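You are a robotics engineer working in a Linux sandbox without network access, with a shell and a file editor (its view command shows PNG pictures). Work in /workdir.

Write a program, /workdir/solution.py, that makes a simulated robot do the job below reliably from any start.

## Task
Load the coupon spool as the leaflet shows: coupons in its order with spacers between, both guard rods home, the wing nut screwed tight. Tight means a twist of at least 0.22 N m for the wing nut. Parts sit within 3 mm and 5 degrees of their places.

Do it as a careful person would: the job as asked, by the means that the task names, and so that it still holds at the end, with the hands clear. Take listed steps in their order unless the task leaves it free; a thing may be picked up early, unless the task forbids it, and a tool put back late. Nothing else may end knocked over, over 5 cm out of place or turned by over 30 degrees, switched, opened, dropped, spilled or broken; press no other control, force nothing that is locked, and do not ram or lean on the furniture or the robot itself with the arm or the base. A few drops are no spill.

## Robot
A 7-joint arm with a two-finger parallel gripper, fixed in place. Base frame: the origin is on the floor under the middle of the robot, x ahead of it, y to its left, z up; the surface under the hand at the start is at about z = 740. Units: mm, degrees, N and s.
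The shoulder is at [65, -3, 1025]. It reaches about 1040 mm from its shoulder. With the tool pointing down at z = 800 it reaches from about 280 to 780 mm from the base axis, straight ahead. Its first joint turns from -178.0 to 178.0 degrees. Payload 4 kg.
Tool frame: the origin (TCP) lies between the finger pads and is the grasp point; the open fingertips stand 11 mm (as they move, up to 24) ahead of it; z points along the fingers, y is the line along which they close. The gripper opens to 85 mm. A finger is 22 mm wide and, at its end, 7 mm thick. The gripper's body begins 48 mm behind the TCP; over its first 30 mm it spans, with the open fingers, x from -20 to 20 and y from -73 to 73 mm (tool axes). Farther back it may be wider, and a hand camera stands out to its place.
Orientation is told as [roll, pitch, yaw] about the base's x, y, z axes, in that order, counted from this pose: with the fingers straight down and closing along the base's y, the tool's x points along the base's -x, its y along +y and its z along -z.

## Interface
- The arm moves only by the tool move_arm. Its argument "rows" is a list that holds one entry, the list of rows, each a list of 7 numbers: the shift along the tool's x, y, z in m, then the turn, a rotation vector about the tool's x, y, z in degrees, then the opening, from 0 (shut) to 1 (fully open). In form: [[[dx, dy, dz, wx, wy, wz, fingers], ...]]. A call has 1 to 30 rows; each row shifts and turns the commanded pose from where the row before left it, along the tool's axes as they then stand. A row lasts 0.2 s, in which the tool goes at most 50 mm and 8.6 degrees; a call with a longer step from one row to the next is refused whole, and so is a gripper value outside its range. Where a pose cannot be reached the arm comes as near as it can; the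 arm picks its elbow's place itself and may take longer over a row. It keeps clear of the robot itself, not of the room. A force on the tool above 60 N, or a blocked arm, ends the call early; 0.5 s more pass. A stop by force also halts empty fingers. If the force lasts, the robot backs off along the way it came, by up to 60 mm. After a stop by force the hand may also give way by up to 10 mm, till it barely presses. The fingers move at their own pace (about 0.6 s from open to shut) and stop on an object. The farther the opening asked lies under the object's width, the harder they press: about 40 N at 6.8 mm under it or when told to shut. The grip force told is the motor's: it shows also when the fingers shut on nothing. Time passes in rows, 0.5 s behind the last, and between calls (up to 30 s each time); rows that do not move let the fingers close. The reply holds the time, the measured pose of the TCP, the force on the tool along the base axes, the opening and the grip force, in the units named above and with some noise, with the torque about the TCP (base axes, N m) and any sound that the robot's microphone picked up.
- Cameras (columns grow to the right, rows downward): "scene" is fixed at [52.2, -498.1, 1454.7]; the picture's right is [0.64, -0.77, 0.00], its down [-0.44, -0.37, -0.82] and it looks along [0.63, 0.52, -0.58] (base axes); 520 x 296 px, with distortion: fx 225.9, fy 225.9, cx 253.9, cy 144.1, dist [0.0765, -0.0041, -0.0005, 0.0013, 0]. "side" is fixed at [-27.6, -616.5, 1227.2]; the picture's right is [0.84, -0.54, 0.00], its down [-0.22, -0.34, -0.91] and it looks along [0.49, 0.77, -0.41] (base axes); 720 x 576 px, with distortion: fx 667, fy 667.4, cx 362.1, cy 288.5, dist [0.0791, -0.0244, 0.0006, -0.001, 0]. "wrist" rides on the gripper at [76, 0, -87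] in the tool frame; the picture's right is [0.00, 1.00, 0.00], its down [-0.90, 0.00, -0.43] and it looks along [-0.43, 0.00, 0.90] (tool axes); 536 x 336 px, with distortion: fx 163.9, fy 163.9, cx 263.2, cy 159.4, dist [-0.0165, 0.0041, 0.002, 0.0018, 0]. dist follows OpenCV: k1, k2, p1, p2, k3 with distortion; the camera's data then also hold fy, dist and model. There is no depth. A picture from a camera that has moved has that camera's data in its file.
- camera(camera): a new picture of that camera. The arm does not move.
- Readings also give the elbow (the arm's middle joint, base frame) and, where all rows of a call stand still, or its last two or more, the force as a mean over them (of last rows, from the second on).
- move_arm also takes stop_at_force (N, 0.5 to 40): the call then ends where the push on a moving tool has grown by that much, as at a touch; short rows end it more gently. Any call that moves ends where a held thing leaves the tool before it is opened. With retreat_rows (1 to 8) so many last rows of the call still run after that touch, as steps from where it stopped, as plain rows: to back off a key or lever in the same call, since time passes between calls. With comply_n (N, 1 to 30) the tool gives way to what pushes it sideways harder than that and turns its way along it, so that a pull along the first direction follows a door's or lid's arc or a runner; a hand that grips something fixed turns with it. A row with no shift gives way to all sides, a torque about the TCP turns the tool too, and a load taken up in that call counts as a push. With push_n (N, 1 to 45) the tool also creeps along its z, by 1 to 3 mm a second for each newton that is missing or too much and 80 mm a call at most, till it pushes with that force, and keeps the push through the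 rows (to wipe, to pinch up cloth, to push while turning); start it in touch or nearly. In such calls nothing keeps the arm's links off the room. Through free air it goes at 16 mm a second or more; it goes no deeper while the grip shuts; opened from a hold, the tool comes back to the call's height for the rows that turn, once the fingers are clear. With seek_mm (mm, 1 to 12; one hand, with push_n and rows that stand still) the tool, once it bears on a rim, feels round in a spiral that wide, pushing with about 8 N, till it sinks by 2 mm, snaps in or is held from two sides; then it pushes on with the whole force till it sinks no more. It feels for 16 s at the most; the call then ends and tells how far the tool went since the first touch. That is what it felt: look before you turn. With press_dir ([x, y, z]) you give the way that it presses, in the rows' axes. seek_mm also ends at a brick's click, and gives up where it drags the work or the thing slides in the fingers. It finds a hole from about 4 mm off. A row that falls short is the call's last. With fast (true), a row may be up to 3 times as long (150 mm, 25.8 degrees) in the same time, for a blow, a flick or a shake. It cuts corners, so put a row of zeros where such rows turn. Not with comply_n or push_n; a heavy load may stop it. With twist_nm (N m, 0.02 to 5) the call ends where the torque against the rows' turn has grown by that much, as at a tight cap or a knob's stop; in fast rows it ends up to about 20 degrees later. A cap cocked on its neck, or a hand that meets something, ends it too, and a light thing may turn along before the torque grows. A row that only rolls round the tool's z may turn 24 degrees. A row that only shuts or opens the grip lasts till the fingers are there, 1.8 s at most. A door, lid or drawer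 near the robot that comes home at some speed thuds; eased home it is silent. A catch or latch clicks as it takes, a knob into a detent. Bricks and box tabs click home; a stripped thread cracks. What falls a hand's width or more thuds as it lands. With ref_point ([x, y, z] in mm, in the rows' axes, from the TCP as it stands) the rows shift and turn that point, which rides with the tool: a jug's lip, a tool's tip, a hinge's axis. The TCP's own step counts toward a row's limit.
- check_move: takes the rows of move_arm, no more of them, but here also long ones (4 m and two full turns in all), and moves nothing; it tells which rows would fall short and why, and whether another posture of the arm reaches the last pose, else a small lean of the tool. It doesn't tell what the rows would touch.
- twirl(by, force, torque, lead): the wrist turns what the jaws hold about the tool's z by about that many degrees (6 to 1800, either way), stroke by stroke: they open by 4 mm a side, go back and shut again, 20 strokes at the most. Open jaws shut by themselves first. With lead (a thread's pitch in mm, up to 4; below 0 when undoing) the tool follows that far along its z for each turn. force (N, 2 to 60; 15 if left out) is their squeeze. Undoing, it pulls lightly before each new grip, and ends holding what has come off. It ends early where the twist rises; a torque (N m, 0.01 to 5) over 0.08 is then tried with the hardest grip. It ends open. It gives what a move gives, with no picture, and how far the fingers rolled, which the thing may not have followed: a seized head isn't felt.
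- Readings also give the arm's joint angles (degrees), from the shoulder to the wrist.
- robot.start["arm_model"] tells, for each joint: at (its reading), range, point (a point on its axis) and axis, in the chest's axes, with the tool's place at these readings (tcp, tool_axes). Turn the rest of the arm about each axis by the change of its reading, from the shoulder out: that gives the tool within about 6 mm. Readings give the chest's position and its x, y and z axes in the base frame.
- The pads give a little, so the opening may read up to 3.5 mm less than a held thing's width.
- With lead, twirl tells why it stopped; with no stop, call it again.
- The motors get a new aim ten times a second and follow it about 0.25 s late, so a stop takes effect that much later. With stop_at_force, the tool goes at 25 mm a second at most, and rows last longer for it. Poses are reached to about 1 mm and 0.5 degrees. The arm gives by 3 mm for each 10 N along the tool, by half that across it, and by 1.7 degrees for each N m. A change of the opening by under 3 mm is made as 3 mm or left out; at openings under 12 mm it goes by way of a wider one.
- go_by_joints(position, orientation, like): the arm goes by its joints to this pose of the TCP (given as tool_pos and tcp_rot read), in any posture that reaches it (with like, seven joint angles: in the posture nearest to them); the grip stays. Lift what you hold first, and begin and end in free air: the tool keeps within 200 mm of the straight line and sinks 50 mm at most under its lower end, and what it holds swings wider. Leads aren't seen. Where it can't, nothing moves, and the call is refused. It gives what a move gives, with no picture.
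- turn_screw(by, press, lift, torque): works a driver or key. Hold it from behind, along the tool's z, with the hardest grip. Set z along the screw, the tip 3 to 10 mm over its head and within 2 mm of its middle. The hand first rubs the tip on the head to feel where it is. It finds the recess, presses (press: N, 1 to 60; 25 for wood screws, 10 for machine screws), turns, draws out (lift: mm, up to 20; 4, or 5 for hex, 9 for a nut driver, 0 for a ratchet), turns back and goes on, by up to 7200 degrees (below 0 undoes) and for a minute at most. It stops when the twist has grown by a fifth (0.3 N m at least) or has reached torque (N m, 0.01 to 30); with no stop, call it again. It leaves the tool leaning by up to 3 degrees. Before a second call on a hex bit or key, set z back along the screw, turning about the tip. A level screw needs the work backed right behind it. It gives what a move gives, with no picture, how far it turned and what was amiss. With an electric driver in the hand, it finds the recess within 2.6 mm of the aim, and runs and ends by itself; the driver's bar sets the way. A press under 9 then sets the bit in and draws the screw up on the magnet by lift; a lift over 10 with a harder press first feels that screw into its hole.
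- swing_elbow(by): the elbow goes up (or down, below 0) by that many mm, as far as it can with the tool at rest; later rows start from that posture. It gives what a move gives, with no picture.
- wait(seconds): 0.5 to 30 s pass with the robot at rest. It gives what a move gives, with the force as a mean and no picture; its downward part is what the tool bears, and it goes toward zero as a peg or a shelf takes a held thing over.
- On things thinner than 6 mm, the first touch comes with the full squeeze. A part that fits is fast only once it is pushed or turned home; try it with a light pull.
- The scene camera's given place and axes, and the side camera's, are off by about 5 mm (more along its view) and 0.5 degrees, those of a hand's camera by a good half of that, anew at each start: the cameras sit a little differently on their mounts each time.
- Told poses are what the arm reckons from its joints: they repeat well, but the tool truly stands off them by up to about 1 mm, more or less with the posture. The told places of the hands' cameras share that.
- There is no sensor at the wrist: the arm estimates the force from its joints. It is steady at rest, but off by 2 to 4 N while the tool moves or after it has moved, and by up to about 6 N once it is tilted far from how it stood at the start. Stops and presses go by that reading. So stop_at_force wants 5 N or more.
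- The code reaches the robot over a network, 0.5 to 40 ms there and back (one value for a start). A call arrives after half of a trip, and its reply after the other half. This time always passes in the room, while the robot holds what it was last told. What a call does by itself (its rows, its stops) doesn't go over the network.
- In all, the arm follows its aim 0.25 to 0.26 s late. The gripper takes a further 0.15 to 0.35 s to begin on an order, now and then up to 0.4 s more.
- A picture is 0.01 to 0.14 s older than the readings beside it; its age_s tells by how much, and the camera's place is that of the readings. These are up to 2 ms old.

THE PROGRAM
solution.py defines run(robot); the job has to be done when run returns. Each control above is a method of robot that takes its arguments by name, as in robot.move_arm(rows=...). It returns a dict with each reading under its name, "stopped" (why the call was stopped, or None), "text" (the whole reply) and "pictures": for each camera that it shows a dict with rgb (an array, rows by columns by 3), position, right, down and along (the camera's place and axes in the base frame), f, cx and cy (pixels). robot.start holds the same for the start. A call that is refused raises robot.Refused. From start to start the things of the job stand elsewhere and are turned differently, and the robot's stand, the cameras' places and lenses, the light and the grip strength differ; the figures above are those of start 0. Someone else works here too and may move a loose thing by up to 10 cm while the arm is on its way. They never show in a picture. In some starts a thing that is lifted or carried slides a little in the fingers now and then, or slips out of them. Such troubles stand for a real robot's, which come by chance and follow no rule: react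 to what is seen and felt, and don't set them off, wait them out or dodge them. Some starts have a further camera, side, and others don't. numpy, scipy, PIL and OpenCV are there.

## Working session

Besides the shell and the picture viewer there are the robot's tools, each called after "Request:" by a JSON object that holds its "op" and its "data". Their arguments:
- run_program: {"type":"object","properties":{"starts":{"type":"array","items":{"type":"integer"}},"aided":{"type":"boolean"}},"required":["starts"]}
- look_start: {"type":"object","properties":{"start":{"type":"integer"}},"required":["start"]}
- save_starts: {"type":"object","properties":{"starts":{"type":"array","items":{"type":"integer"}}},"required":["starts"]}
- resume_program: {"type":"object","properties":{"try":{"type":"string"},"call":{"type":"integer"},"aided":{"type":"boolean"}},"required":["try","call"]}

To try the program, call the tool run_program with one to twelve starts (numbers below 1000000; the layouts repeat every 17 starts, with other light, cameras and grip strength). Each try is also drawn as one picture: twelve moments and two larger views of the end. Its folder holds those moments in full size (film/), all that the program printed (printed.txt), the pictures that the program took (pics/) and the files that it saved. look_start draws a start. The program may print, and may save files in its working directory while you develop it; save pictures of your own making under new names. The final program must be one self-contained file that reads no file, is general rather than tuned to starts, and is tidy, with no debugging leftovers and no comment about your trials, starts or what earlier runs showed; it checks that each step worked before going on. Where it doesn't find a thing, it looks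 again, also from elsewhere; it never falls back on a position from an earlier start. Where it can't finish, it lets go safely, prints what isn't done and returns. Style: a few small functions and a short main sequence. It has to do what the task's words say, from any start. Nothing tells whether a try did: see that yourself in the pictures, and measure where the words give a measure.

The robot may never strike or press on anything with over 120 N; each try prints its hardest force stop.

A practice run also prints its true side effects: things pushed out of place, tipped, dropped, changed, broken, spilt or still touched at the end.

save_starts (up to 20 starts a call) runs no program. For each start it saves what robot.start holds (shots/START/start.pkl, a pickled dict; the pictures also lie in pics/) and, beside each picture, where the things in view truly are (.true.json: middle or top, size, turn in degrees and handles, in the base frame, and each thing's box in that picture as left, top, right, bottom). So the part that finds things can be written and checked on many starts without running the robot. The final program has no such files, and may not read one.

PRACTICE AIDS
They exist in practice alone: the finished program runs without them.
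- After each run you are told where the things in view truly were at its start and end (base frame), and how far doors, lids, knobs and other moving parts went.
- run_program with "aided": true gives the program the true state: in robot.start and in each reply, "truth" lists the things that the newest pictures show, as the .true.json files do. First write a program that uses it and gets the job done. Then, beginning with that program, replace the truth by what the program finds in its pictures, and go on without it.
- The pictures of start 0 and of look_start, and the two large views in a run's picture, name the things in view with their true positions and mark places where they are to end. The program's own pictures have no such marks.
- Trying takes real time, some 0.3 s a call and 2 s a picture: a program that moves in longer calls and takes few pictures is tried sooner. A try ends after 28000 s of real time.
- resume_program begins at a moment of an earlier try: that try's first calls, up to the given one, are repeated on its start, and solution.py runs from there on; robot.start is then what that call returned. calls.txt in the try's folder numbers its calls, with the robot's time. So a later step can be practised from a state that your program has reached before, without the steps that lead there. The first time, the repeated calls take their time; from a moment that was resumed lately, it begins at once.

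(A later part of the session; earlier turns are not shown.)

```bash
cd /workdir && cat src/c_arm.py src/d_map.py src/e_plan.py
```

```text
# ---------------------------------------------------------------- moving the arm

def to_polar(tool):
    """A pose as the wrist's distance and bearing from the arm's axis, height, spin and tilt."""
    wrist, heading = placed(tool, -WRIST * UP) - SHOULDER, heading_of(tool)
    tilt = numbers(inv(hand_pose((0, 0, 0), heading)) @ tool)[3:]
    return np.r_[norm(wrist[:2]), bearing(wrist), tool[2, 3], wrap(heading - bearing(wrist)), tilt]


def from_polar(out, azimuth, height, spin, *tilt):
    wrist = placed(pose(SHOULDER, azimuth * UP), (out, 0, 0))
    tool = hand_pose(wrist, azimuth + spin) @ pose(turn=tilt) @ pose(WRIST * UP)
    return raised(tool, height - tool[2, 3])


def in_reach(tool):
    """The pose, shifted towards or away from the arm's axis as far as the reach demands."""
    wrist = placed(tool, -WRIST * UP) - SHOULDER
    out = np.sqrt(max(np.clip(norm(wrist), *REACH) ** 2 - wrist[2] ** 2, 0))
    return pose(np.r_[wrist[:2] * (out / norm(wrist[:2]) - 1), 0]) @ tool


def wrist_joints(tool):
    """The last three joint angles at this pose, with the elbow over the line from shoulder to wrist."""
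    wrist = placed(tool, -WRIST * UP) - SHOULDER
    span = norm(wrist)
    pitch = np.arccos(wrist[2] / span) + np.arccos((span ** 2 + FOREARM ** 2 - UPPER_ARM ** 2) / (2 * span * FOREARM))
    forearm = pose(turn=bearing(wrist) * UP) @ pose(turn=(0, np.degrees(pitch), 0))
    return Rotation.from_matrix((forearm.T @ tool @ pose(turn=180 * UP))[:3, :3]).as_euler("ZYZ", degrees=True)


def reachable(tool):
    if not np.allclose(in_reach(tool), tool) or abs(to_polar(tool)[3]) > MAX_SPIN:
        return False
    swivel, bend, roll = wrist_joints(tool)
    return abs(swivel) < 130 and 14 < bend < 110 and abs(roll) < MAX_SPIN


def sampled(curve, step):
    """Poses along curve(0) to curve(1), close enough to be one row each; the last one twice."""
    marks = [curve(s) for s in np.linspace(0, 1, 9)]
    strides = np.array([numbers(inv(a) @ b) for a, b in zip(marks, marks[1:])])
    count = 8 * max(norm(strides[:, :3], axis=1).max() / step, norm(strides[:, 3:], axis=1).max() / 8)
    return [curve(s) for s in np.linspace(0, 1, int(count) + 2)[1:]] + [marks[-1]]


def line(start, end, step=35):
    change = numbers(inv(start) @ end)
    return sampled(lambda s: start @ pose(s * change[:3], s * change[3:]), step)


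class Arm:
    """The robot, moved by poses. Rows add to the commanded pose, which aim keeps track of."""

    def __init__(self, robot):
        self.robot, self.reading = robot, robot.start
        self.aim, self.opening = self.tool, 85.0

    @property
    def tool(self):
        frame = pose(self.reading["tool_pos"])
        frame[:3, :3] = Rotation.from_euler("xyz", self.reading["tcp_rot"], degrees=True).as_matrix() * [-1, 1, -1]
        return frame

    @property
    def width(self):
        return self.reading["width"]

    def rows(self, path):
        """The rows that lead from aim through the poses, in the robot's tenths, and where each ends."""
        rows, passed = [], [self.aim]
        for target in path:
            stride = numbers(inv(passed[-1]) @ target).round(1)
            rows.append(np.r_[stride[:3] / 1000, stride[3:], self.opening / 85].tolist())
            passed.append(passed[-1] @ pose(stride[:3], stride[3:]))
        return [rows], passed

    def follow(self, path, **options):
        """Goes through the poses. Returns why the arm was stopped, or None."""
        for first in range(0, len(path), 30):
            rows, passed = self.rows(path[first:first + 30])
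            self.reading, self.aim = self.robot.move_arm(rows=rows, **options), passed[-1]
            stopped = self.reading["stopped"] or "out of reach" * ("out of reach" in self.reading["text"])
            if stopped:
                way = [p for a, b in zip(passed, passed[1:]) for p in line(a, b, 0.5)]
                nearest = min(way, key=lambda p: norm(numbers(inv(p) @ self.tool)))
                self.aim = nearest if "on the row's line" in stopped else self.tool
                if "left the tool" in stopped:
                    raise Trouble("the part slipped out of the fingers")
                return stopped
        return None

    def move(self, path):
        """Goes through poses in free air, then draws aim towards the measured pose."""
        stopped = self.follow(path)
        if stopped:
            raise Trouble(f"the arm was stopped: {stopped}")
        off, play = numbers(inv(self.aim) @ self.tool), np.repeat([1.5, 0.5], 3)
        off -= 0.9 * off.clip(-play, play)
        self.aim = self.aim @ pose(off[:3], off[3:])
        if norm(off) > 6:
            raise Trouble("the arm fell short of its aim")

    def slide(self, target, step=35):
        self.move(line(self.aim, target, step))

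    def feel(self, target, force=7):
        """Goes slowly towards target and stops at a touch. Returns how far short it ended."""
        self.follow(line(self.aim, target, 5), stop_at_force=force)
        return norm(self.tool[:3, 3] - target[:3, 3])

    def arc(self, start, end):
        """Poses from start to end round the arm's axis. The wrist is not wound up, nor spun while it leans far."""
        first, last, roll = to_polar(start), to_polar(end), self.reading["joint angles"][6]
        first[3] = roll + wrap(first[3] - roll)
        upright = [p * (np.arange(7) < 4) for p in (first, last) if abs(p[5]) > 30 and abs(last[3] - first[3]) > 20]
        marks = [first, *upright, last]
        return [p for a, b in zip(marks, marks[1:]) for p in sampled(lambda s: from_polar(*(a + s * (b - a))), 40)]

    def unwind(self):
        """Swings the elbow back over the line from shoulder to wrist; long ways let it drift aside."""
        turn, pitch, swivel, *_ = self.reading["joint angles"]
        if abs(swivel) > 18 and abs(pitch) > 12 and abs(turn - to_polar(self.tool)[1]) < 70:
            self.reading = self.robot.swing_elbow(by=100)

    def set_opening(self, opening):
        self.opening = float(np.clip(opening, 0, 85))
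        self.follow([self.aim])

    def twist(self):
        """The torque about the upright, at rest."""
        return self.robot.wait(seconds=0.5)["wrist_torque"][2]

# ---------------------------------------------------------------- finding things on the bench

MAP_STEP = 2.5
MAP_CELLS = np.mgrid[-100:920:MAP_STEP, -480:900:MAP_STEP].transpose(1, 2, 0)
TO_TINTS = np.array([[0.4, 0.4, 0.4], [3, -3, 0], [1.5, 1.5, -3]], np.float32).T / 3     # light, red, yellow
PALETTE = [("bench", -0.02, 0, 0), ("grey", -0.05, 0.16, -0.04), ("white", 0.12, 0.16, -0.03),
           ("black", -0.22, 0.16, -0.04), ("red", -0.12, 1.15, 0.55), ("orange", -0.04, 0.6, 0.7),
           ("yellow", -0.16, 0.22, 0.33), ("yellow", 0.06, 0.3, 0.68), ("green", -0.02, -0.4, 0.08)]


def top_view(views, height):
    """The median tints at this height, as seen from above, less the bench's own."""
    points, layers = np.dstack([MAP_CELLS, np.full(MAP_CELLS.shape[:2], height)]), []
    for view in views:
        tints, hand = np.log(view.rgb + 12) @ TO_TINTS, np.zeros(view.rgb.shape[:2], np.uint8)
        for body in ([placed(view.tool, s.points) for s in hand_solids(view.width)[:7]]
                     + [points_of(t.kind.solids, t.pose) for t in view.load]):
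            cv2.fillConvexPoly(hand, cv2.convexHull(view.pixels(body).astype(np.int32)), 1)
        tints[cv2.dilate(hand, np.ones((9, 9))) > 0] = np.nan
        layer = cv2.remap(tints, view.pixels(points).astype(np.float32), None, cv2.INTER_LINEAR,
                          borderValue=[np.nan] * 3)
        rays = points - view.camera[:3, 3]
        layer[norm(rays[..., :2], axis=2) > -1.4 * rays[..., 2]] = np.nan
        layers.append(layer)
    layers = np.sort(layers, 0)
    count = np.isfinite(layers).sum(0, keepdims=True)
    tints = sum(np.take_along_axis(layers, k, 0)[0] for k in ((count - 1).clip(0) // 2, count // 2)) / 2
    seen = tints[count[0, ..., 0] > 0]
    return tints - np.median(seen[seen[:, 1] < np.percentile(seen[:, 1], 30)], 0)


def colour_map(views):
    """A mask for each colour on the bench top, seen from above; "any" is all but the bare bench."""
    tints = top_view(views, BENCH + 15)
    unlike = [norm(tints - np.float32(tint), axis=2) for _, *tint in PALETTE]
    masks = {entry[0]: np.zeros(tints.shape[:2], bool) for entry in PALETTE}
    for (colour, *_), here in zip(PALETTE, unlike == np.min(unlike, 0)):
        masks[colour] |= here
    bare = cv2.erode(np.uint8(masks["bench"]), np.ones((5, 5)))
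    outline = max(cv2.findContours(bare, cv2.RETR_EXTERNAL, cv2.CHAIN_APPROX_SIMPLE)[0], key=cv2.contourArea)
    top = (cv2.fillConvexPoly(bare * 0, cv2.convexHull(outline), 1) > 0) & np.isfinite(tints[..., 0])
    masks["any"] = ~masks["bench"]
    masks["bulky"] = grown(~grown(masks["bench"], 20), 20)
    return {colour: mask & top for colour, mask in masks.items()}


def grown(mask, margin):
    return cv2.dilate(np.uint8(mask), np.ones((int(2 * margin / MAP_STEP) + 1,) * 2)) > 0


def footprints(things, margin):
    """The cells that the things cover."""
    mask = np.zeros(MAP_CELLS.shape[:2], np.uint8)
    for thing in things:
        corners = (points_of(thing.kind.solids, thing.pose)[:, :2] - MAP_CELLS[0, 0]) / MAP_STEP
        cv2.fillConvexPoly(mask, cv2.convexHull(corners[:, ::-1].round().astype(np.int32)), 1)
    return grown(mask, margin)


def likely_spots(inside, outside, size):
    """The three poses, with their merits, at which an outline of this size best parts the two masks."""
    offsets = around(MAP_STEP * (norm(size) // (2 * MAP_STEP) + 6), MAP_STEP)
    cells, half, merits = np.dstack(np.meshgrid(offsets, offsets, 0, indexing="ij")), np.divide(size, 2), []
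    for angle in range(0, 180 if len(size) == 2 else 1, 5):
        spots = np.abs(placed(pose(turn=-angle * UP), cells)[..., :2])
        beyond = (spots - half).max(2) if len(size) == 2 else norm(spots, axis=2) - half
        merits.append(sum(cv2.filter2D(np.float32(mask), -1, band / band.sum(), borderType=cv2.BORDER_CONSTANT)
                          for mask, band in ((inside, np.abs(beyond + 5) < 4), (outside, np.abs(beyond - 7) < 4))) - 1)
    merit, angles = np.max(merits, 0), 5 * np.argmax(merits, 0)
    for _ in range(3):
        cell = np.unravel_index(merit.argmax(), merit.shape)
        spot = pose((*MAP_CELLS[cell], BENCH), angles[cell] * UP)
        yield spot if spot[:3, 1] @ spot[:3, 3] > 0 else spot @ pose(turn=180 * UP), merit[cell]
        merit[norm(MAP_CELLS - MAP_CELLS[cell], axis=2) < 20] = -1


def nearest_views(views, thing):
    return sorted(views, key=lambda view: norm(view.camera[:3, 3] - thing.at))[:3]


def find_one(name, views, masks, found):
    """The likeliest thing of this name that is not among those found, or None."""
    for holder, side in product([t for t in found if t.name == "holder" and name == "rod"], (-1, 1)):
        rod = Thing(name, holder.pose @ pose(np.multiply(HOLDER_SLOT, (side, 1, 1))))
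        if all(norm(t.at - rod.at) > 20 for t in found) and locate(rod, nearest_views(views, rod), found, 6) > 0.5:
            return rod
    kind, coupon, best, least = KINDS[name], name in LEAFLET_ORDER, None, 0.8
    inside = masks[kind.colour] & ~footprints([t for t in found if t.name != "board"], 8)
    outside = ~masks[kind.colour] if coupon else masks["bench"] | masks["grey"] & bool(kind.holds)
    for spot, merit in likely_spots(inside, outside, kind.size):
        thing = Thing(name, spot)
        support = merit > 0.15 and locate(thing, nearest_views(views, thing), found, 9, resting_poses(thing, found))
        if merit + support > least:
            best, least = thing, merit + support
        if support > 0.65:
            break
    return best


def find_things(views, masks, names):
    """Black things are looked for last, when the others' shadows are accounted for."""
    found = []
    for name in sorted(names, key=lambda name: KINDS[name].colour == "black"):
        found += filter(None, [find_one(name, views, masks, found)])
    return found

# ---------------------------------------------------------------- planning

Grip = namedtuple("Grip", "width middle depth way lean")


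class Cell:
    """The arm, and what is known about the things around it."""

    def __init__(self, robot):
        self.arm, self.mount = Arm(robot), np.zeros(6)
        self.loose = []         # on the bench, the spool base among them
        self.fitted = {}        # on the spool, each with its pose on the base
        self.held = None        # in the hand, with its pose in the tool's axes
        self.grip = None        # how it is held
        self.origin = None      # where it was picked up
        self.clutter = None     # map cells that hold what is no part of the job
        self.free = []          # spots of bare bench
        self.failed = []        # poses of the tool at which something went wrong

    @property
    def things(self):
        return self.loose + list(self.fitted)

    @property
    def base(self):
        return self.named("base")[0]

    def named(self, *names):
        return [t for t in self.things if t.name in names]

    def look(self):
        picture = self.arm.robot.camera(camera="wrist")["pictures"]["wrist"]
        return View(picture, self.arm.width, self.mount, self.held)


def clearance(tool, opening, things):
    """The least room between the hand at this pose and the things or the bench."""
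    hand = hand_solids(int(opening))
    gaps = [gap_between(hand, tool, t) for t in things if norm((t.at - tool[:3, 3])[:2]) < 420]
    return min(gaps + [points_of(hand[2:3] + hand[5:], tool)[:, 2].min() - BENCH])


def crowding(tools, opening, things):
    """A cost for the hand coming close to things at these poses."""
    room = min(clearance(tool, opening, things) for tool in tools)
    return 3 * max(0, 12 - room) if room > 1.5 else np.inf


def strain(cell, tool, rise):
    """A cost for how awkward the pose is for the arm, which must also reach rise above it."""
    _, _, _, spin, _, lean, _ = to_polar(tool)
    if lean < -42 or not reachable(tool) or not reachable(raised(tool, rise)):
        return np.inf
    failures = sum(norm((tool - failed)[:2, 3]) < 60 and norm(numbers(inv(failed) @ tool)[3:]) < 20
                   for failed in cell.failed)
    swivel = max(0, abs(wrist_joints(tool)[0]) - 70)
    return max(lean, -1.3 * lean) + lean ** 2 / 70 + abs(spin) / 20 + swivel / 2 + 20 * failures


def cheapest(options, rough, extra):
    """The least sum of two costs, and its option. extra is worked out only where it can matter."""
    least, best = np.inf, None
    for cost, option in sorted((rough(option), option) for option in options):
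        if cost < least:
            cost += extra(option)
        if cost < least:
            least, best = cost, option
    return least, best


def seat(cell, name):
    """Where the next part of this name belongs on the base, and from how far above that it goes on."""
    if name == "rod":
        foot = np.array([ROD_HOLE * (-1) ** sum(t.name == "rod" for t in cell.fitted), 0, PLATE])
        mouth = placed(cell.fitted[cell.named("bar")[0]], (foot[0], 0, KINDS["bar"].thick))
        return pose(mouth, np.degrees(np.cross(UP, mouth - foot) / norm(mouth - foot))), SHAFT
    level = NUT_START if name == "nut" else COLLAR + sum(t.kind.thick for t in cell.fitted)
    return pose(level * UP), POST - level


def place_pose(cell, load, turn, depth):
    """The tool's pose that has the load, turned about its axis, this deep on the post or in the bar."""
    place, entry = seat(cell, load.name)
    return cell.base.pose @ place @ pose((entry - depth) * UP, turn * UP) @ inv(load.pose)


def plan_place(cell, load, width):
    """The cost of the easiest way to put the load on, and the turn that it then has."""
    depth = SHAFT - 14 if load.name == "rod" else 11
    return cheapest(ALONG if load.name == "bar" else ANY_WAY,
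                    lambda turn: strain(cell, place_pose(cell, load, turn, depth), depth + 25),
                    lambda turn: crowding([place_pose(cell, load, turn, depth)], width + 10,
                                          cell.named("base", "holder", "leaflet") + list(cell.fitted)[-3:]))


def righting_cost(load):
    """A cost for how far from upright the hand can stand the load; it settles by itself from there."""
    cosine = (hand_pose((0, 0, 0), 0, RIGHTING) @ load.pose)[2, 2]
    tilt = np.degrees(np.arccos(min(abs(cosine) if load.name == "spacer" else cosine, 1)))
    return 2 * tilt if tilt < 36 and load.name != "rod" else np.inf


def plan_set_down(cell):
    """The tool's pose that stands the held part up on a free spot, or else lays it with its top outwards."""
    def tool_for(option):
        return pose((*option[:2], 0), option[2] * UP) @ leaning

    def rough(option):
        tool = tool_for(option)
        askew = wrap(bearing((tool @ load.pose)[:3, 2]) - bearing(tool[:3, 3] - SHOULDER))
        return strain(cell, tool, CLEAR) + (0 if stands else abs(askew) + abs(norm(option[:2]) - 480) / 5)

    def extra(option):
        tool = tool_for(option)
        room = min(gap_between(load.kind.solids, tool @ load.pose, t) for t in cell.things)
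        return np.inf if room < 20 else (
            max(0, 70 - room) + crowding([tool, raised(tool, 60)], cell.grip.width + 12, cell.things))

    load, stands = cell.held, righting_cost(cell.held) < np.inf
    leaning = hand_pose((0, 0, 0), 0, RIGHTING if stands else cell.grip.lean)
    leaning = raised(leaning, BENCH + 2 - lowest_point(cell, leaning))
    spots = sorted(cell.free, key=lambda spot: norm(spot - cell.base.at[:2]))[:60]
    _, best = cheapest([(*spot, heading) for spot in spots for heading in ANY_WAY], rough, extra)
    if not best:
        raise Trouble(f"there is no room to set the {load.name} down")
    return tool_for(best)


def closing_line(thing, grip):
    return (thing.pose @ pose(turn=grip.way * UP))[:3, 0]


def grip_pose(cell, thing, grip):
    """The tool's pose for this grip, with the fingertips clear of what the thing rests on."""
    middle, sin = placed(thing.pose, grip.middle * UP), np.sin(np.radians(grip.lean))
    depth = min(grip.depth, middle[2] - floor_under(middle, cell.loose) - 1.2)
    aside = 11 * sin * abs(sin)     # brings the thing towards the pads' lower corner
    ahead = (depth - (11 - abs(aside)) * abs(sin)) / np.sqrt(1 - sin ** 2)
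    tool = hand_pose(middle, bearing(closing_line(thing, grip)) + 90, grip.lean)
    return tool @ pose((aside, 0, ahead - fingertips(grip.width)))


def plan_grip(cell, thing):
    """The easiest grip by which the thing can be both picked up and put on."""
    def rough(grip):
        slant = np.degrees(abs(closing_line(thing, grip)[2]))
        second_choice = grip.width != thing.kind.holds[0][0]
        hides_shaft = thing.name == "rod" and thing.upright and not -8 <= grip.lean <= 16
        return np.inf if slant > 25 or hides_shaft else (
            strain(cell, grip_pose(cell, thing, grip), LIFT) + slant + 40 * second_choice)

    def extra(grip):
        tool, others = grip_pose(cell, thing, grip), [t for t in cell.things if t is not thing]
        load, top = Thing(thing.name, inv(tool) @ thing.pose), in_reach(raised(tool, CLEAR))
        way_out = line(raised(tool, LIFT), top, 60)[:-1]
        if not reachable(top) or min(gap_between(thing.kind.solids, p @ load.pose, t)
                                     for p in way_out for t in others) < 5:
            return np.inf
        cost = crowding([tool, raised(tool, LIFT)] + way_out, grip.width + 16, others) + norm((top - tool)[:2, 3]) / 3
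        if cost == np.inf:
            return cost
        direct = thing.upright or thing.name == "rod"
        onward = plan_place(cell, load, grip.width)[0] if direct else righting_cost(load)
        return cost + (onward if thing.upright else min(onward, 300))

    _, grip = cheapest([Grip(*hold, way, lean) for *hold, ways in thing.kind.holds for way in ways
                        for lean in range(-40, 57, 8)], rough, extra)
    if not grip:
        raise Trouble(f"there is no way to grip the {thing.name}")
    return grip


def lowest_point(cell, tool):
    """How low the hand and its load hang at this pose."""
    points = [points_of(hand_solids(int(cell.arm.opening)), tool)]
    points += [points_of(cell.held.kind.solids, tool @ cell.held.pose)] if cell.held else []
    return np.vstack(points)[:, 2].min()


def overhead(cell, tool, extra=0):
    """The pose above this one at which hand and load pass over post and rods."""
    return in_reach(raised(tool, max(0, BENCH + CLEAR + extra - lowest_point(cell, tool))))


def travel(cell, target):
    """Goes up, across and down to target, higher where the leaflet is in the way."""
    arm = cell.arm
    arc = [arm.aim] + arm.arc(overhead(cell, arm.aim), overhead(cell, target))
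    for extra in (0, 50, 100):
        across = [overhead(cell, tool, extra) for tool in arc]
        if all(clearance(tool, arm.opening, cell.named("leaflet")) > 15 for tool in across[1:-2]):
            break
    marks = [arm.aim] + across + [target]
    arm.move([tool for a, b in zip(marks, marks[1:]) for tool in line(a, b, 45)[:-1]] + [target])
```

```bash
cd /workdir && cat src/f_steps.py
```

```text
# ---------------------------------------------------------------- looking round

def view_from(cell, tool):
    travel(cell, in_reach(tool))
    cell.arm.unwind()
    return cell.look()


def above(point, height, spin=0):
    return hand_pose((point[0], point[1], BENCH + height), bearing(point - SHOULDER) + spin)


def calibrate(cell, views):
    """Finds how the wrist camera really sits, from the survey and close views of the base."""
    marks = cell.loose = find_things(views, colour_map(views), ["base", "board", "leaflet", "bar"])
    if not cell.named("base"):
        raise Trouble("the spool base was not found")
    close = [view_from(cell, above(cell.base.at, height, spin)) for spin, height in ((-110, 210), (0, 185), (110, 210))]
    fit(cell.named("base", "board", "bar"), views + close, marks, spans=(6, 4, 3, 2, 1.5, 1.5, 1.5), calibrate=True)


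def survey(cell, attempt):
    """Looks over the whole bench, each time from somewhat elsewhere, and finds what is still loose."""
    shift, first = -(7 * attempt % 16), cell.clutter is None
    cell.arm.opening = cell.arm.opening if cell.held else 85
    views = [view_from(cell, from_polar(out, azimuth + shift, BENCH + 320, 0, 0, 20, 0))
             for out, azimuths in ((200, (95, 55, 15, -25)), (440, (-20, 5, 30, 55, 80))) for azimuth in azimuths]
    if first:
        calibrate(cell, views)
    masks, before = colour_map(views), cell.base.pose
    masks = {colour: mask if first else mask & ~cell.clutter for colour, mask in masks.items()}
    found = find_things(views, masks, FIXTURES + STEPS[len(cell.fitted) + bool(cell.held):])
    if "base" not in [t.name for t in found]:
        raise Trouble("the spool base was not found")
    cell.loose, cell.free = found, MAP_CELLS[::24, ::24][~grown(~(masks["bench"] | masks["any"]), 70)[::24, ::24]]
    if cell.base.pose[:3, 0] @ before[:3, 0] < 0:
        cell.base.pose = cell.base.pose @ pose(turn=180 * UP)
    follow_base(cell)
    if first:
        complete = len(found) == len(FIXTURES + STEPS)
        cell.clutter = grown(masks["any"] & ~footprints(found, 30), 8) & complete


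def follow_base(cell):
    for thing, place in cell.fitted.items():
        thing.pose = cell.base.pose @ place


def measure(cell, thing, views, reach, swing=None):
    if locate(thing, views, cell.things, reach, swing=swing) < 0.42:
        raise Trouble(f"the {thing.name} is not where it was")


def measure_part(cell, part, views, reach):
    """Measures a loose part in the last view. One that fell may rest otherwise than it seemed, or aslant."""
    others, close = [t for t in cell.things if t is not part], views[-1:]
    support = locate(part, close, others, reach)
    if support < 0.7:
        trial = Thing(part.name, part.pose)
        better = locate(trial, close, others, reach + 3, resting_poses(part, others))
        if better > support + 0.08:
            part.pose, support = trial.pose, better
    if support < 0.42:
        fit([part], views, others, np.array([8, 8, 8, 15, 15, 8]), (8, 6, 4, 3, 2, 1.5, 1.5))
        if quality(part, close, others) < 0.7:
            raise Trouble(f"the {part.name} is not where it was")


def check_surroundings(cell, view):
    """Makes sure that the tall things near the hand still stand where they stood."""
    for tall in cell.named("base", "holder"):
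        if norm((tall.at - view.tool[:3, 3])[:2]) < 280 and view.outline(tall, cell.things)[2].sum() > 60:
            if locate(Thing(tall.name, tall.pose), [view], [t for t in cell.things if t is not tall], 5) < 0.4:
                raise Trouble(f"the {tall.name} is not where it was")


def measure_spool(cell, views, reach, swing=None):
    """Measures the base, and the top bar once it is on."""
    measure(cell, cell.base, views, reach, swing)
    follow_base(cell)
    for bar in [t for t in cell.fitted if t.name == "bar"]:
        measure(cell, bar, views, 4)
        cell.fitted[bar] = inv(cell.base.pose) @ bar.pose


def measure_load(cell, view):
    """Measures where the held part is in the hand; it may have slid down or swung."""
    load, start = view.load[0], view.load[0].pose
    for ranges in ({"x": around(1, 0.5), "ry": around(2, 0.5)}, {"z": around(8, 0.5) - 4, "ry": around(20, 1)}):
        load.pose = start
        search(load, [view], [], heading_of(view.tool), y=around(1, 0.5), **ranges)
        fit([load], [view], [], np.array([0.8, 0.8, 1.5, 2, 2, 2]), (2, 1.5, 1.5, 1.5))
        if quality(load, [view], []) > 0.6:
            cell.held.pose = inv(view.tool) @ load.pose
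            return True
    return False


# ---------------------------------------------------------------- handling parts

def approach(cell, thing):
    """Brings the open hand to just over the thing, measuring it on the way down. Returns the grip."""
    def as_planned():
        return norm(numbers(inv(planned) @ thing.pose)[3:]) < 12

    for _ in range(3):
        grip, planned = plan_grip(cell, thing), thing.pose
        cell.arm.opening = min(85, grip.width + 40)
        views = [view_from(cell, overhead(cell, grip_pose(cell, thing, grip)))]
        measure_part(cell, thing, views, 7)
        check_surroundings(cell, views[0])
        if as_planned():
            cell.arm.opening = grip.width + 16
            cell.arm.slide(raised(grip_pose(cell, thing, grip), 32))
            measure_part(cell, thing, views + [cell.look()], 3)
        if as_planned():
            return grip
    raise Trouble(f"it is unclear how the {thing.name} lies")


def pick(cell, thing):
    arm, grip = cell.arm, approach(cell, thing)
    tool = grip_pose(cell, thing, grip)
    arm.slide(raised(tool, 28))
    if arm.feel(tool) > 2.5:
        raise Trouble(f"the fingers met something beside the {thing.name}")
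    arm.set_opening(grip.width - 8)
    if abs(arm.width - grip.width) > 3.6:
        arm.set_opening(grip.width + 16)
        raise Trouble(f"the {thing.name} was not gripped squarely")
    cell.loose.remove(thing)
    cell.held, cell.grip, cell.origin = Thing(thing.name, inv(arm.tool) @ thing.pose), grip, thing.pose
    arm.slide(raised(arm.aim, LIFT), 12)


def let_go(cell):
    cell.arm.set_opening(cell.grip.width + 12)
    cell.held = None
    cell.arm.slide(raised(cell.arm.aim, 30), 15)


def set_down(cell, tool):
    """Lowers the held part to this pose of the tool, or till it touches, and lets go."""
    travel(cell, raised(tool, LIFT))
    cell.arm.feel(tool)
    let_go(cell)


def put_back(cell):
    set_down(cell, cell.origin @ inv(cell.held.pose))


def rearrange(cell):
    """Stands the held part up, or lays it so that it is easier to take. Returns it as it then rests."""
    tool, part = plan_set_down(cell), cell.held
    set_down(cell, tool)
    part.pose = tool @ part.pose
    if abs(part.pose[2, 2]) > 0.7:
        spot = placed(part.pose, part.kind.lying[1] * UP)
        part.pose = pose((*spot[:2], BENCH), bearing(tool[:3, 1]) * UP)
    cell.loose.append(part)
    return part


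def fetch(cell, name):
    """Picks up the nearest part of this name so that it can go on."""
    parts = [t for t in cell.loose if t.name == name]
    if not parts:
        raise Trouble(f"the {name} was not found")
    part = min(parts, key=lambda t: norm(t.at - SHOULDER) + 1000 * (not t.upright))
    for _ in range(4):
        pick(cell, part)
        if part.upright or name == "rod" and plan_place(cell, cell.held, cell.grip.width)[0] < np.inf:
            return
        part = rearrange(cell)
    raise Trouble(f"the {name} cannot be brought upright")


def beside(cell, tool):
    """A pose near this one at which the camera sees the held part against the bare bench."""
    tip = cell.held.pose @ pose(-SHAFT * UP * (cell.held.name == "rod"))

    def backdrop(pose_):
        eye, point = (pose_ @ CAMERA_ON_TOOL)[:3, 3], (pose_ @ tip)[:3, 3]
        spot = point + (point - eye) * (point[2] - BENCH) / max(eye[2] - point[2], 20)
        sight = np.linspace(point, spot, 8)[3:]
        return min(s.gap(placed(inv(t.pose), sight)) for t in cell.things for s in t.kind.solids)

    shifts = [pose(turn=way * UP)[:3, 0] * far for far in (50, 75) for way in ANY_WAY[::2]]
    return max((in_reach(pose(shift) @ tool) for shift in shifts), key=lambda p: min(backdrop(p), 25))


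def line_up(cell, offset):
    """Brings the held part to just above its post or hole, measuring both. Returns its turn, or None."""
    arm, (_, turn) = cell.arm, plan_place(cell, cell.held, cell.grip.width)
    if turn is None:
        return None
    first = view_from(cell, beside(cell, overhead(cell, place_pose(cell, cell.held, turn, -22))))
    measure_spool(cell, [first], 8)
    if not measure_load(cell, first):
        return None
    cell.held.pose = pose((*offset, 0)) @ cell.held.pose
    arm.move(line(arm.aim, place_pose(cell, cell.held, turn, -22)))
    arm.slide(place_pose(cell, cell.held, turn, -8), 10)
    measure_spool(cell, [first, cell.look()], 2)
    arm.slide(place_pose(cell, cell.held, turn, -5))
    return turn


def lower(cell, turn):
    """Lowers the held part as far as the hand can follow it. Backs out if it sticks."""
    arm, start, depth = cell.arm, cell.arm.aim, 10
    near, entry = [cell.base] + list(cell.fitted)[-3:], seat(cell, cell.held.name)[1]
    while depth + 2 <= entry and min(clearance(place_pose(cell, cell.held, turn, depth + 1), opening, near)
                                     for opening in (cell.grip.width, cell.grip.width + 12)) > 2:
        depth += 1
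    if arm.feel(place_pose(cell, cell.held, turn, depth), 8) < 4:
        return True
    arm.slide(start, 12)
    return False


def confirm(cell, name):
    """Looks whether the part sits in its place, and if so counts it as fitted."""
    cell.arm.opening = 85
    for spin in (0, 90):
        view = view_from(cell, above((cell.base.pose @ seat(cell, name)[0])[:3, 3], CLEAR + 15, spin))
        measure_spool(cell, [view], 5)
        covered = list(cell.fitted)[-1:] if name in (*LEAFLET_ORDER, "bar") else []
        least = max([0.45] + [locate(Thing(t.name, t.pose), [view], cell.things[:-1], 1.5) for t in covered])
        part = Thing(name, cell.base.pose @ seat(cell, name)[0])
        guesses = every_turn(part.pose, 6) if name == "nut" else []
        if locate(part, [view], cell.things, 4 if name == "bar" else 1.5, guesses) > least:
            cell.fitted[part] = inv(cell.base.pose) @ part.pose
            return True
    return False


def straighten_rod(cell):
    """A rod that fell into the top bar may stand beside its hole in the base; two pinches set it upright."""
    proud = cell.base.pose @ seat(cell, "rod")[0] @ pose(12 * UP)
    if locate(Thing("rod", proud), [cell.look()], cell.things, 6) < 0.5:
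        return False
    for ways in (ALONG, ACROSS):
        straddle(cell, Thing("rod", proud), ways)
        cell.arm.set_opening(13)
        cell.arm.set_opening(30)
    if not confirm(cell, "rod"):
        raise Trouble("the rod does not drop into the base")
    return True


def fit_part(cell, name, again):
    """One step of the leaflet: fetches the part and puts it on, feeling round a little if it sticks."""
    if not cell.held:
        if again and (confirm(cell, name) or name == "rod" and straighten_rod(cell)):
            return
        fetch(cell, name)
    for offset in ((0, 0), (1.3, 0), (-1.3, 0), (0, 1.3), (0, -1.3)):
        turn = line_up(cell, offset)
        if turn is None:
            break
        if lower(cell, turn):
            let_go(cell)
            if not confirm(cell, name):
                raise Trouble(f"the {name} is not seen in its place")
            return
    put_back(cell)
    raise Trouble(f"the {name} would not go on")


# ---------------------------------------------------------------- the wing nut

def measure_nut(cell, nut):
    """Measures spool and nut. Returns the pose for gripping its hub, wound up for a stroke."""
    view = cell.look()
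    measure_spool(cell, [view], 4, 20)
    if locate(nut, [view], cell.things, 1, every_turn(nut.pose, 6)) < 0.4:
        raise Trouble("the nut is not seen on the post")
    nut.pose[:2, 3] = cell.base.at[:2]
    cell.fitted[nut] = inv(cell.base.pose) @ nut.pose
    tools = [grip_pose(cell, nut, Grip(*nut.kind.holds[0][:3], way, 0)) for way in ACROSS]
    return min(tools, key=lambda tool: abs(to_polar(tool)[3] - 50))


def straddle(cell, thing, ways):
    """Lowers the open fingers round a part on the spool, closing in the easiest of these ways."""
    tools = [grip_pose(cell, thing, Grip(*thing.kind.holds[0][:3], way, lean)) for way in ways for lean in around(24, 8)]
    descend(cell, min(tools, key=lambda tool: strain(cell, tool, LIFT)))


def descend(cell, tool):
    cell.arm.opening = 54
    travel(cell, raised(tool, 30))
    if cell.arm.feel(tool) > 2.5:
        raise Trouble("the fingers met something on the spool")


def bar_lead(cell):
    return bearing(cell.fitted[cell.named("bar")[0]][:3, 0])


def advance_bar(cell, bar):
    """Pushes the top bar's nearer end ahead with one finger, by what the nut will drag it back."""
    arm, ahead = cell.arm, cell.base.pose @ pose(cell.fitted[bar][2, 3] * UP, BAR_LEAD * UP)
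    end = min((ahead @ pose(turn=way * UP) @ pose((ROD_HOLE, 0, 0)) for way in ALONG),
              key=lambda frame: abs(norm((frame[:3, 3] - SHOULDER)[:2]) - 480))
    straddle(cell, Thing("bar", end), ACROSS)
    start = arm.aim
    arm.slide(pose(end[:3, 1] * (arm.width - bar.kind.size[1]) / 2) @ start, 2)
    arm.slide(start, 5)


def stroke(cell, nut, bar):
    """Turns the gripped nut as far as the wrist goes, or till the bar lags. True once it is tight.

    It is also tight when it takes the whole spool round with it, which needs more twist still.
    """
    arm, facing, lag = cell.arm, bearing(cell.base.pose[:3, 0]), min(bar_lead(cell) - 1, -1.3)
    for _ in range(int((to_polar(arm.aim)[3] + 110) / 15)):
        arm.follow(line(arm.aim, arm.aim @ pose(turn=15 * UP)))
        gap = (cell.fitted[nut] - cell.fitted[bar])[2, 3] - bar.kind.thick
        cell.fitted[nut] = cell.fitted[nut] @ pose(-min(gap, PITCH * 15 / 360) * UP, -15 * UP)
        if gap < 1.6 or arm.reading["wrist_torque"][2] > TIGHT / 2:
            if arm.twist() > TIGHT:
                return True
            measure_spool(cell, [cell.look()], 4, 20)
            if wrap(facing - bearing(cell.base.pose[:3, 0])) > 3:
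                return True
            if bar_lead(cell) < lag:
                break
    return False


def tighten(cell, name, again):
    """Screws the nut down by its hub, half a turn at a time, and with feeling once it nears the bar."""
    arm, nut, bar = cell.arm, cell.named(name)[0], cell.named("bar")[0]
    travel(cell, above(cell.base.at, CLEAR + 15))
    descend(cell, measure_nut(cell, nut))
    for _ in range(30):
        tool = measure_nut(cell, nut)
        if bar_lead(cell) < -1:
            advance_bar(cell, bar)
            descend(cell, tool)
            tool = measure_nut(cell, nut)
        arm.move(arm.arc(arm.aim, tool))
        arm.set_opening(10)
        tight = arm.width < 24 and stroke(cell, nut, bar)
        arm.set_opening(54)
        if tight:
            return
    raise Trouble("the nut does not come tight")


# ---------------------------------------------------------------- the job

def persist(cell, step, name):
    """Does a step; after any trouble it looks over the bench and tries again."""
    for attempt in range(6):
        try:
            if attempt or cell.clutter is None:
                survey(cell, attempt)
            return step(cell, name, attempt > 0)
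        except (Trouble, cell.arm.robot.Refused) as trouble:
            print(f"Trouble with the {name}: {trouble}")
            cell.failed.append(cell.arm.aim)
            if cell.held and cell.arm.width < cell.grip.width - 4:
                cell.held = None
            if not cell.held and cell.arm.width < 30:
                cell.arm.set_opening(30)
    raise Trouble(f"the {name} could not be done")


def withdraw(cell):
    """Puts back what the hand may still hold, and takes the hand clear."""
    try:
        if cell.held:
            put_back(cell)
        cell.arm.slide(overhead(cell, cell.arm.aim, 60))
    except (Trouble, cell.arm.robot.Refused) as trouble:
        print(f"The hand could not withdraw: {trouble}")


def run(robot):
    cell = Cell(robot)
    try:
        for name in STEPS:
            persist(cell, fit_part, name)
        persist(cell, tighten, "nut")
        print("The spool is loaded and its nut is tight.")
    except Trouble as trouble:
        print(f"Not done: {', '.join(STEPS[len(cell.fitted):] + ['tightening'])}; {trouble}.")
    withdraw(cell)
```

```bash
cd /workdir && ls dev runs | head -150; cat dev/build.sh dev/hook_log.py dev/hook_drop.py dev/sum.sh dev/drops.py dev/sub.py dev/pics.py dev/main_resume.py; nproc
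```

```text
dev:
base0.py
build.sh
data.py
drops.py
fit_nut.py
hook_drop.py
hook_log.py
hook_truth.py
last.sh
load.py
main1.py
main2.py
main3.py
main4.py
main5.py
main6.py
main_resume.py
mk_layouts.py
mont.py
pics.py
show.py
show2.py
show3.py
st.py
stat.py
sub.py
sum.sh
test_base.py
test_confirm.py
test_find.py
test_fit.py
test_nut.py
test_plan.py
test_plan2.py
test_rod.py
tw.py
util.py
v0.py
v1.py

runs:
002_start8
003_start0
004_start0
005_start0
006_start18
006_start19
006_start20
006_start21
006_start22
006_start23
007_start0
008_start0
009_start0
010_start0
011_start0
012_start0
013_start0
014_start0
015_start0
016_start0
017_start0
018_start24
018_start25
018_start26
018_start27
018_start28
018_start29
018_start30
018_start31
018_start32
018_start33
018_start34
019_start0
020_start0
021_start0
021_start1
021_start2
022_start0
022_start1
022_start3
022_start4
023_start42
023_start43
023_start48
023_start49
024_start43
025_start43
026_start0
027_start0
028_start51
028_start52
028_start53
028_start54
028_start55
028_start56
028_start57
028_start58
029_start53
030_start61
030_start62
030_start63
030_start64
#!/bin/bash
# build.sh [dev files...]
cd /workdir; cat src/*.py > solution.py
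for f in "$@"; do echo >> solution.py; cat dev/$f.py >> solution.py; done
python3 -m py_compile solution.py && wc -l solution.py
import pickle,time,os,traceback
exec(open('/workdir/dev/util.py').read())
_TILES=[];_N=[0];_CALLS=[0];_LOG=open('log.txt','w');_QUIET=[0];_PICS=[];_TRUTH=[None];_CELL=[None]
def log(*a): print(f'[{_CALLS[0]}]',*a,file=_LOG,flush=True)
_print=print
def print(*a,**k):
    if 'file' not in k: log('PRINT',*a)
    _print(*a,**k)
def _err(thing):
    if not _TRUTH[0]: return ''
    c=[t for t in _TRUTH[0] if (t['name'].split()[0] if t['name'].endswith('coupon') else t['name'].split()[-1])==thing.name]
    if not c: return 'no truth'
    pts=np.vstack([s.points for s in thing.kind.solids]); mid=placed(thing.pose,(pts.min(0)+pts.max(0))/2)
    t=min(c,key=lambda t:norm(np.array(t['centre'])-mid))
    return f"err {mid-t['centre']} true tilt {t['tilt']} yaw {t['yaw']}"
_quality=quality
def quality(thing,views,others):
    q=_quality(thing,views,others)
    if not _QUIET[0]:
        im=overlay(views[-1],[thing],others,out=240); cv2.putText(im,f'{_CALLS[0]} {thing.name} {q:.2f}',(3,14),0,.45,(255,255,0),1); _TILES.append(im)
        log(f'  q {thing.name} {q:.2f} at',thing.at,'tilt %.1f yaw %.1f'%(np.degrees(np.arccos(thing.pose[2,2].clip(-1,1))),bearing(thing.pose[:3,0])),_err(thing),'HELD' if thing in views[-1].load else '')
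    return q
_find_things=find_things
def find_things(views,masks,names):
    _QUIET[0]+=1
    try: F=_find_things(views,masks,names)
    finally: _QUIET[0]-=1
    log('found',' '.join(f'{t.name}{t.at.round().astype(int).tolist()}{"" if t.upright else "L"}' for t in F),'MISSING' if len(F)<len(names) else '')
    return F
def _traced(name):
    f=globals()[name]
    def g(cell,*a):
        _CELL[0]=cell
        if name in('fit_part','tighten'): save_state(cell,f'{_CALLS[0]}')
        log('>',name,*[getattr(x,'name',x) for x in a if not isinstance(x,(list,np.ndarray,View))])
        r=f(cell,*a)
        if r is not None and not isinstance(r,np.ndarray): log('<',name,r)
        return r
    globals()[name]=g
for _n in 'straighten_rod nudge survey pick rearrange advance_bar put_back line_up lower confirm fit_part tighten stroke plan_grip let_go'.split():
    if _n in globals(): _traced(_n)
class Counted:
    def __init__(s,r): s._r=r; s.start=r.start
    def __getattr__(s,k):
        f=getattr(s._r,k)
        if k=='Refused': return f
        def g(**a):
            r=f(**a); _CALLS[0]+=1
            if k=='camera':
                _TRUTH[0]=r.get('truth'); c=_CELL[0]
                p=r['pictures']['wrist']
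                _PICS.append(dict(call=_CALLS[0],pic={**p,'rgb':cv2.imencode('.png',p['rgb'])[1]},width=c and c.arm.width,truth=_TRUTH[0],held=c and c.held and (c.held.name,c.held.pose.copy()),things=c and [(t.name,t.pose.copy()) for t in c.things],mount=c and c.mount.copy()))
            elif k=='wait': log('    wait T',r['wrist_torque'],'F',r['wrist_force'])
            elif k!='check_move':
                if k=='swing_elbow' and 0: return r
                log('    mv',len(a['rows'][0]) if 'rows' in a else k,{x:y for x,y in a.items() if x!='rows'} or '',r['tool_pos'],r['tcp_rot'],'F',r['wrist_force'],'T',r['wrist_torque'][2],'w',r['width'],r['grip_force'],'j',np.round(r['joint angles']).astype(int).tolist(),'t',r['time'],('STOP '+r['stopped']) if r['stopped'] else '')
                if 'sound' in r['text'] or 'hear' in r['text']: log('  TEXT',[l for l in r['text'].split('\n') if 'sound' in l or 'hear' in l])
            return r
        return g
def save_state(cell,tag):
    a=cell.arm; T=lambda t:(t.name,t.pose)
    pickle.dump(dict(mount=cell.mount,aim=a.aim,opening=a.opening,calls=_CALLS[0],loose=[T(t) for t in cell.loose],fitted=[(t.name,p) for t,p in cell.fitted.items()],held=cell.held and T(cell.held),grip=cell.grip and tuple(cell.grip),origin=cell.origin,free=cell.free,clutter=None if cell.clutter is None else np.packbits(cell.clutter),reading={k:v for k,v in a.reading.items() if k not in('pictures','truth')}),open(f'state_{tag}.pkl','wb'))
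def load_state(robot,f):
    d=pickle.load(open(f,'rb')); robot.start={**d['reading'],**robot.start}; cell=Cell(robot); a=cell.arm
    cell.mount[:]=d['mount'];a.aim=d['aim'];a.opening=d['opening'];_CALLS[0]=d['calls']
    cell.loose=[Thing(n,p) for n,p in d['loose']];cell.fitted={Thing(n,p):p for n,p in d['fitted']};follow_base(cell)
    cell.held=d['held'] and Thing(*d['held']); cell.grip=d['grip'] and Grip(*d['grip']); cell.origin=d['origin']; cell.free=d.get('free',[])
    cell.clutter=None if d['clutter'] is None else np.unpackbits(d['clutter'])[:MAP_CELLS[...,0].size].reshape(MAP_CELLS.shape[:2])>0
    return cell
def verdict(robot):
    T=robot.camera(camera='wrist').get('truth')
    if not T: return
    B=[t for t in T if t['name']=='spool base']
    if not B: return log('VERDICT no base')
    b=B[0]; F=inv(pose((*b['centre'][:2],0),b['yaw']*UP)); on=[]
    for t in T:
        p=placed(F,t['centre'])
        if t is not b and norm(p[:2])<75 and p[2]>760: on.append((p[2],t['name'].split()[0][:3] if 'coupon' in t['name'] else t['name'].split()[-1][:3],p,t))
    out=[]
    for z,n,p,t in sorted(on,key=lambda o:(o[1]=='rod',o[0])):
        off=norm(p[:2]-(np.sign(p[0])*60*(n=='rod'),0))
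        out.append(f'{n}{z:.0f}'+(f'/{off:.1f}' if off>1.7 or n=='rod' else '')+(f't{t["tilt"]}' if t['tilt']>1 else '')+(f'y{wrap(t["yaw"]-b["yaw"],180):.0f}' if n=='bar' else ''))
    log('VERDICT',' '.join(out),'base',b['centre'],b['yaw'])
_run=run
def run(robot):
    try: robot=Counted(robot); _run(robot); verdict(robot)
    except Exception: log(traceback.format_exc()); raise
    finally:
        for i in range(0,len(_TILES),40): cv2.imwrite(f'tiles{i//40}.jpg',np.clip(grid(_TILES[i:i+40],8),0,255).astype(np.uint8)[...,::-1])
        pickle.dump(_PICS,open('pics.pkl','wb'))
# stages a drop at a random row of each carry (test of recovery only)
import random
DROP={'left':0,'rng':None}
HAZARD=globals().get('HAZARD',{})
_fp=fit_part
def fit_part(cell,name,again):
    if DROP['rng'] is None: DROP['rng']=random.Random(str(cell.arm.robot.start['tool_pos'])+str(cell.mount)+str(globals().get('SEED',0)))
    if not again:
        span=HAZARD.get(name,62 if name=='rod' else 38)
        DROP['left']=DROP['rng'].randint(8,span) if span else 0
    r=_fp(cell,name,again)
    log('DONE',name,'again' if again else ''); return r
_follow=Arm.follow
def follow(self,path,**o):
    cell=_CELL[0]
    if cell and cell.held and DROP['left']>0 and len(path)>1 and self.opening<cell.grip.width:
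        if len(path)<DROP['left']+1: DROP['left']=max(1,DROP['left']-len(path))
        else:
            k=DROP['left']; DROP['left']=0
            if k>28: _follow(self,path[:k-5],**o); path=path[k-5:]; k=5
            rows,passed=self.rows(path[:k+1])
            for r in rows[0][max(0,k-1):]: r[6]=(cell.grip.width+8)/85
            self.reading,self.aim=self.robot.move_arm(rows=rows,**o),passed[-1]
            self.opening=cell.grip.width+8; self.reading=self.robot.wait(seconds=1)
            log('PRINT DROP',cell.held.name,'at',self.tool[:3,3].round(),'from base',(self.tool[:2,3]-cell.base.at[:2]).round()); cell.held=None
            raise Trouble('staged')
    return _follow(self,path,**o)
Arm.follow=follow
#!/bin/bash
for r in "$@"; do echo "== $r $(grep -c . $r/calls.txt) calls; lastT $(grep 'wait T' $r/log.txt | tail -1 | sed 's/.*T \[//; s/\].*//' | awk '{print $3}') adv $(grep -c '> advance_bar' $r/log.txt)"; grep -E 'PRINT|VERDICT|Traceback|Error|TEXT|MISSING' $r/log.txt | sed 's/found .* MISSING/MISSING/' | cut -c1-220; done
# drops.py RUN... : where each dropped part came to rest
exec(open('dev/pics.py').read())
import re
for run in sys.argv[1:]:
    P=pics(run); L=open(run+'/log.txt').read(); out=[]
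    for m in re.finditer(r'\[(\d+)\] PRINT DROP (\w+) at \[(.*?)\] from base \[(.*?)\]',L):
        c,n,at=int(m.group(1)),m.group(2),np.array(m.group(3).split(),float)
        def state(ps):
            S={}
            for p in ps:
                for t in p['truth']:
                    if nm(t) in(n,'base'): S[(nm(t),)+tuple(np.round(np.array(t['centre'])/[6,6,4]))]=t
            return list(S.values())
        before=state([p for p in P if p['call']<c][-40:]); after=state([p for p in P if p['call']>c][:9])
        new=[t for t in after if nm(t)==n and (n not in('spacer','rod') or all(norm(np.subtract(t['centre'],b['centre']))>4 for b in before if nm(b)==n))]
        b=[t for t in after if nm(t)=='base'][-1]; F=inv(pose((*b['centre'][:2],BENCH),b['yaw']*UP))
        s=f'{c}:{n[:3]} h{at[2]-740:.0f} b{norm(np.array(m.group(4).split(),float)):.0f}->'
        if new: t=new[-1]; q=placed(F,t['centre']); s+=f'd{norm((t["centre"]-at)[:2]):.0f} z{q[2]:.0f} t{t["tilt"]}'+(f' @{q[0]:.0f},{q[1]:.0f}' if norm(q[:2])<130 else '')
        out.append(s)
    print(run[5:],' | '.join(out))
def sub(f,a,b,n=1):
    f='/workdir/src/'+f+'.py' if '/' not in f else f
    s=open(f).read(); assert s.count(a)>=1,(f,a); open(f,'w').write(s.replace(a,b,n))
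def fn(f,name,new,indent=''):
    """replace function name in file f by text new"""
    import re
    f='/workdir/src/'+f+'.py'; s=open(f).read()
    m=re.search(rf'^{indent}def {name}\(.*?(?=\n+(?:{indent}\S|\S|\Z)(?<!\n {{{len(indent)+1}}}))',s,re.S|re.M)
    lines=s[m.start():].split('\n'); k=1
    while k<len(lines) and (not lines[k].strip() or lines[k].startswith(indent+' ')): k+=1
    while not lines[k-1].strip(): k-=1
    open(f,'w').write(s[:m.start()]+new.strip('\n')+'\n'+'\n'.join(lines[k:]))
exec(open('/workdir/dev/load.py').read())
def nm(t): return t['name'].split()[0] if t['name'].endswith('coupon') else t['name'].split()[-1]
def mid(name):
    pts=np.vstack([s.points for s in KINDS[name].solids]); return (pts.min(0)+pts.max(0))/2
def pics(run): return pickle.load(open(run+'/pics.pkl','rb'))
def view_of(p,held=True):
    pic={**p['pic'],'rgb':cv2.imdecode(p['pic']['rgb'],1)}
    return View(pic,p['width'],p['mount'].copy(),held and p['held'] and Thing(*p['held']))
def truth_of(p,name,at):
    c=[t for t in p['truth'] if nm(t)==name]
    return min(c,key=lambda t:norm(np.array(t['centre'])-at)) if c else None
def run(robot):
    robot=Counted(robot)
    try:
        cell=load_state(robot,STATE)
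        for name in STEPS[len(cell.fitted):]: persist(cell,fit_part,name)
        persist(cell,tighten,'nut'); withdraw(cell)
    except Exception: log(traceback.format_exc()); raise
    finally:
        for i in range(0,len(_TILES),40): cv2.imwrite(f'tiles{i//40}.jpg',np.clip(grid(_TILES[i:i+40],8),0,255).astype(np.uint8)[...,::-1])
        pickle.dump(_PICS,open('pics.pkl','wb'))
2
```

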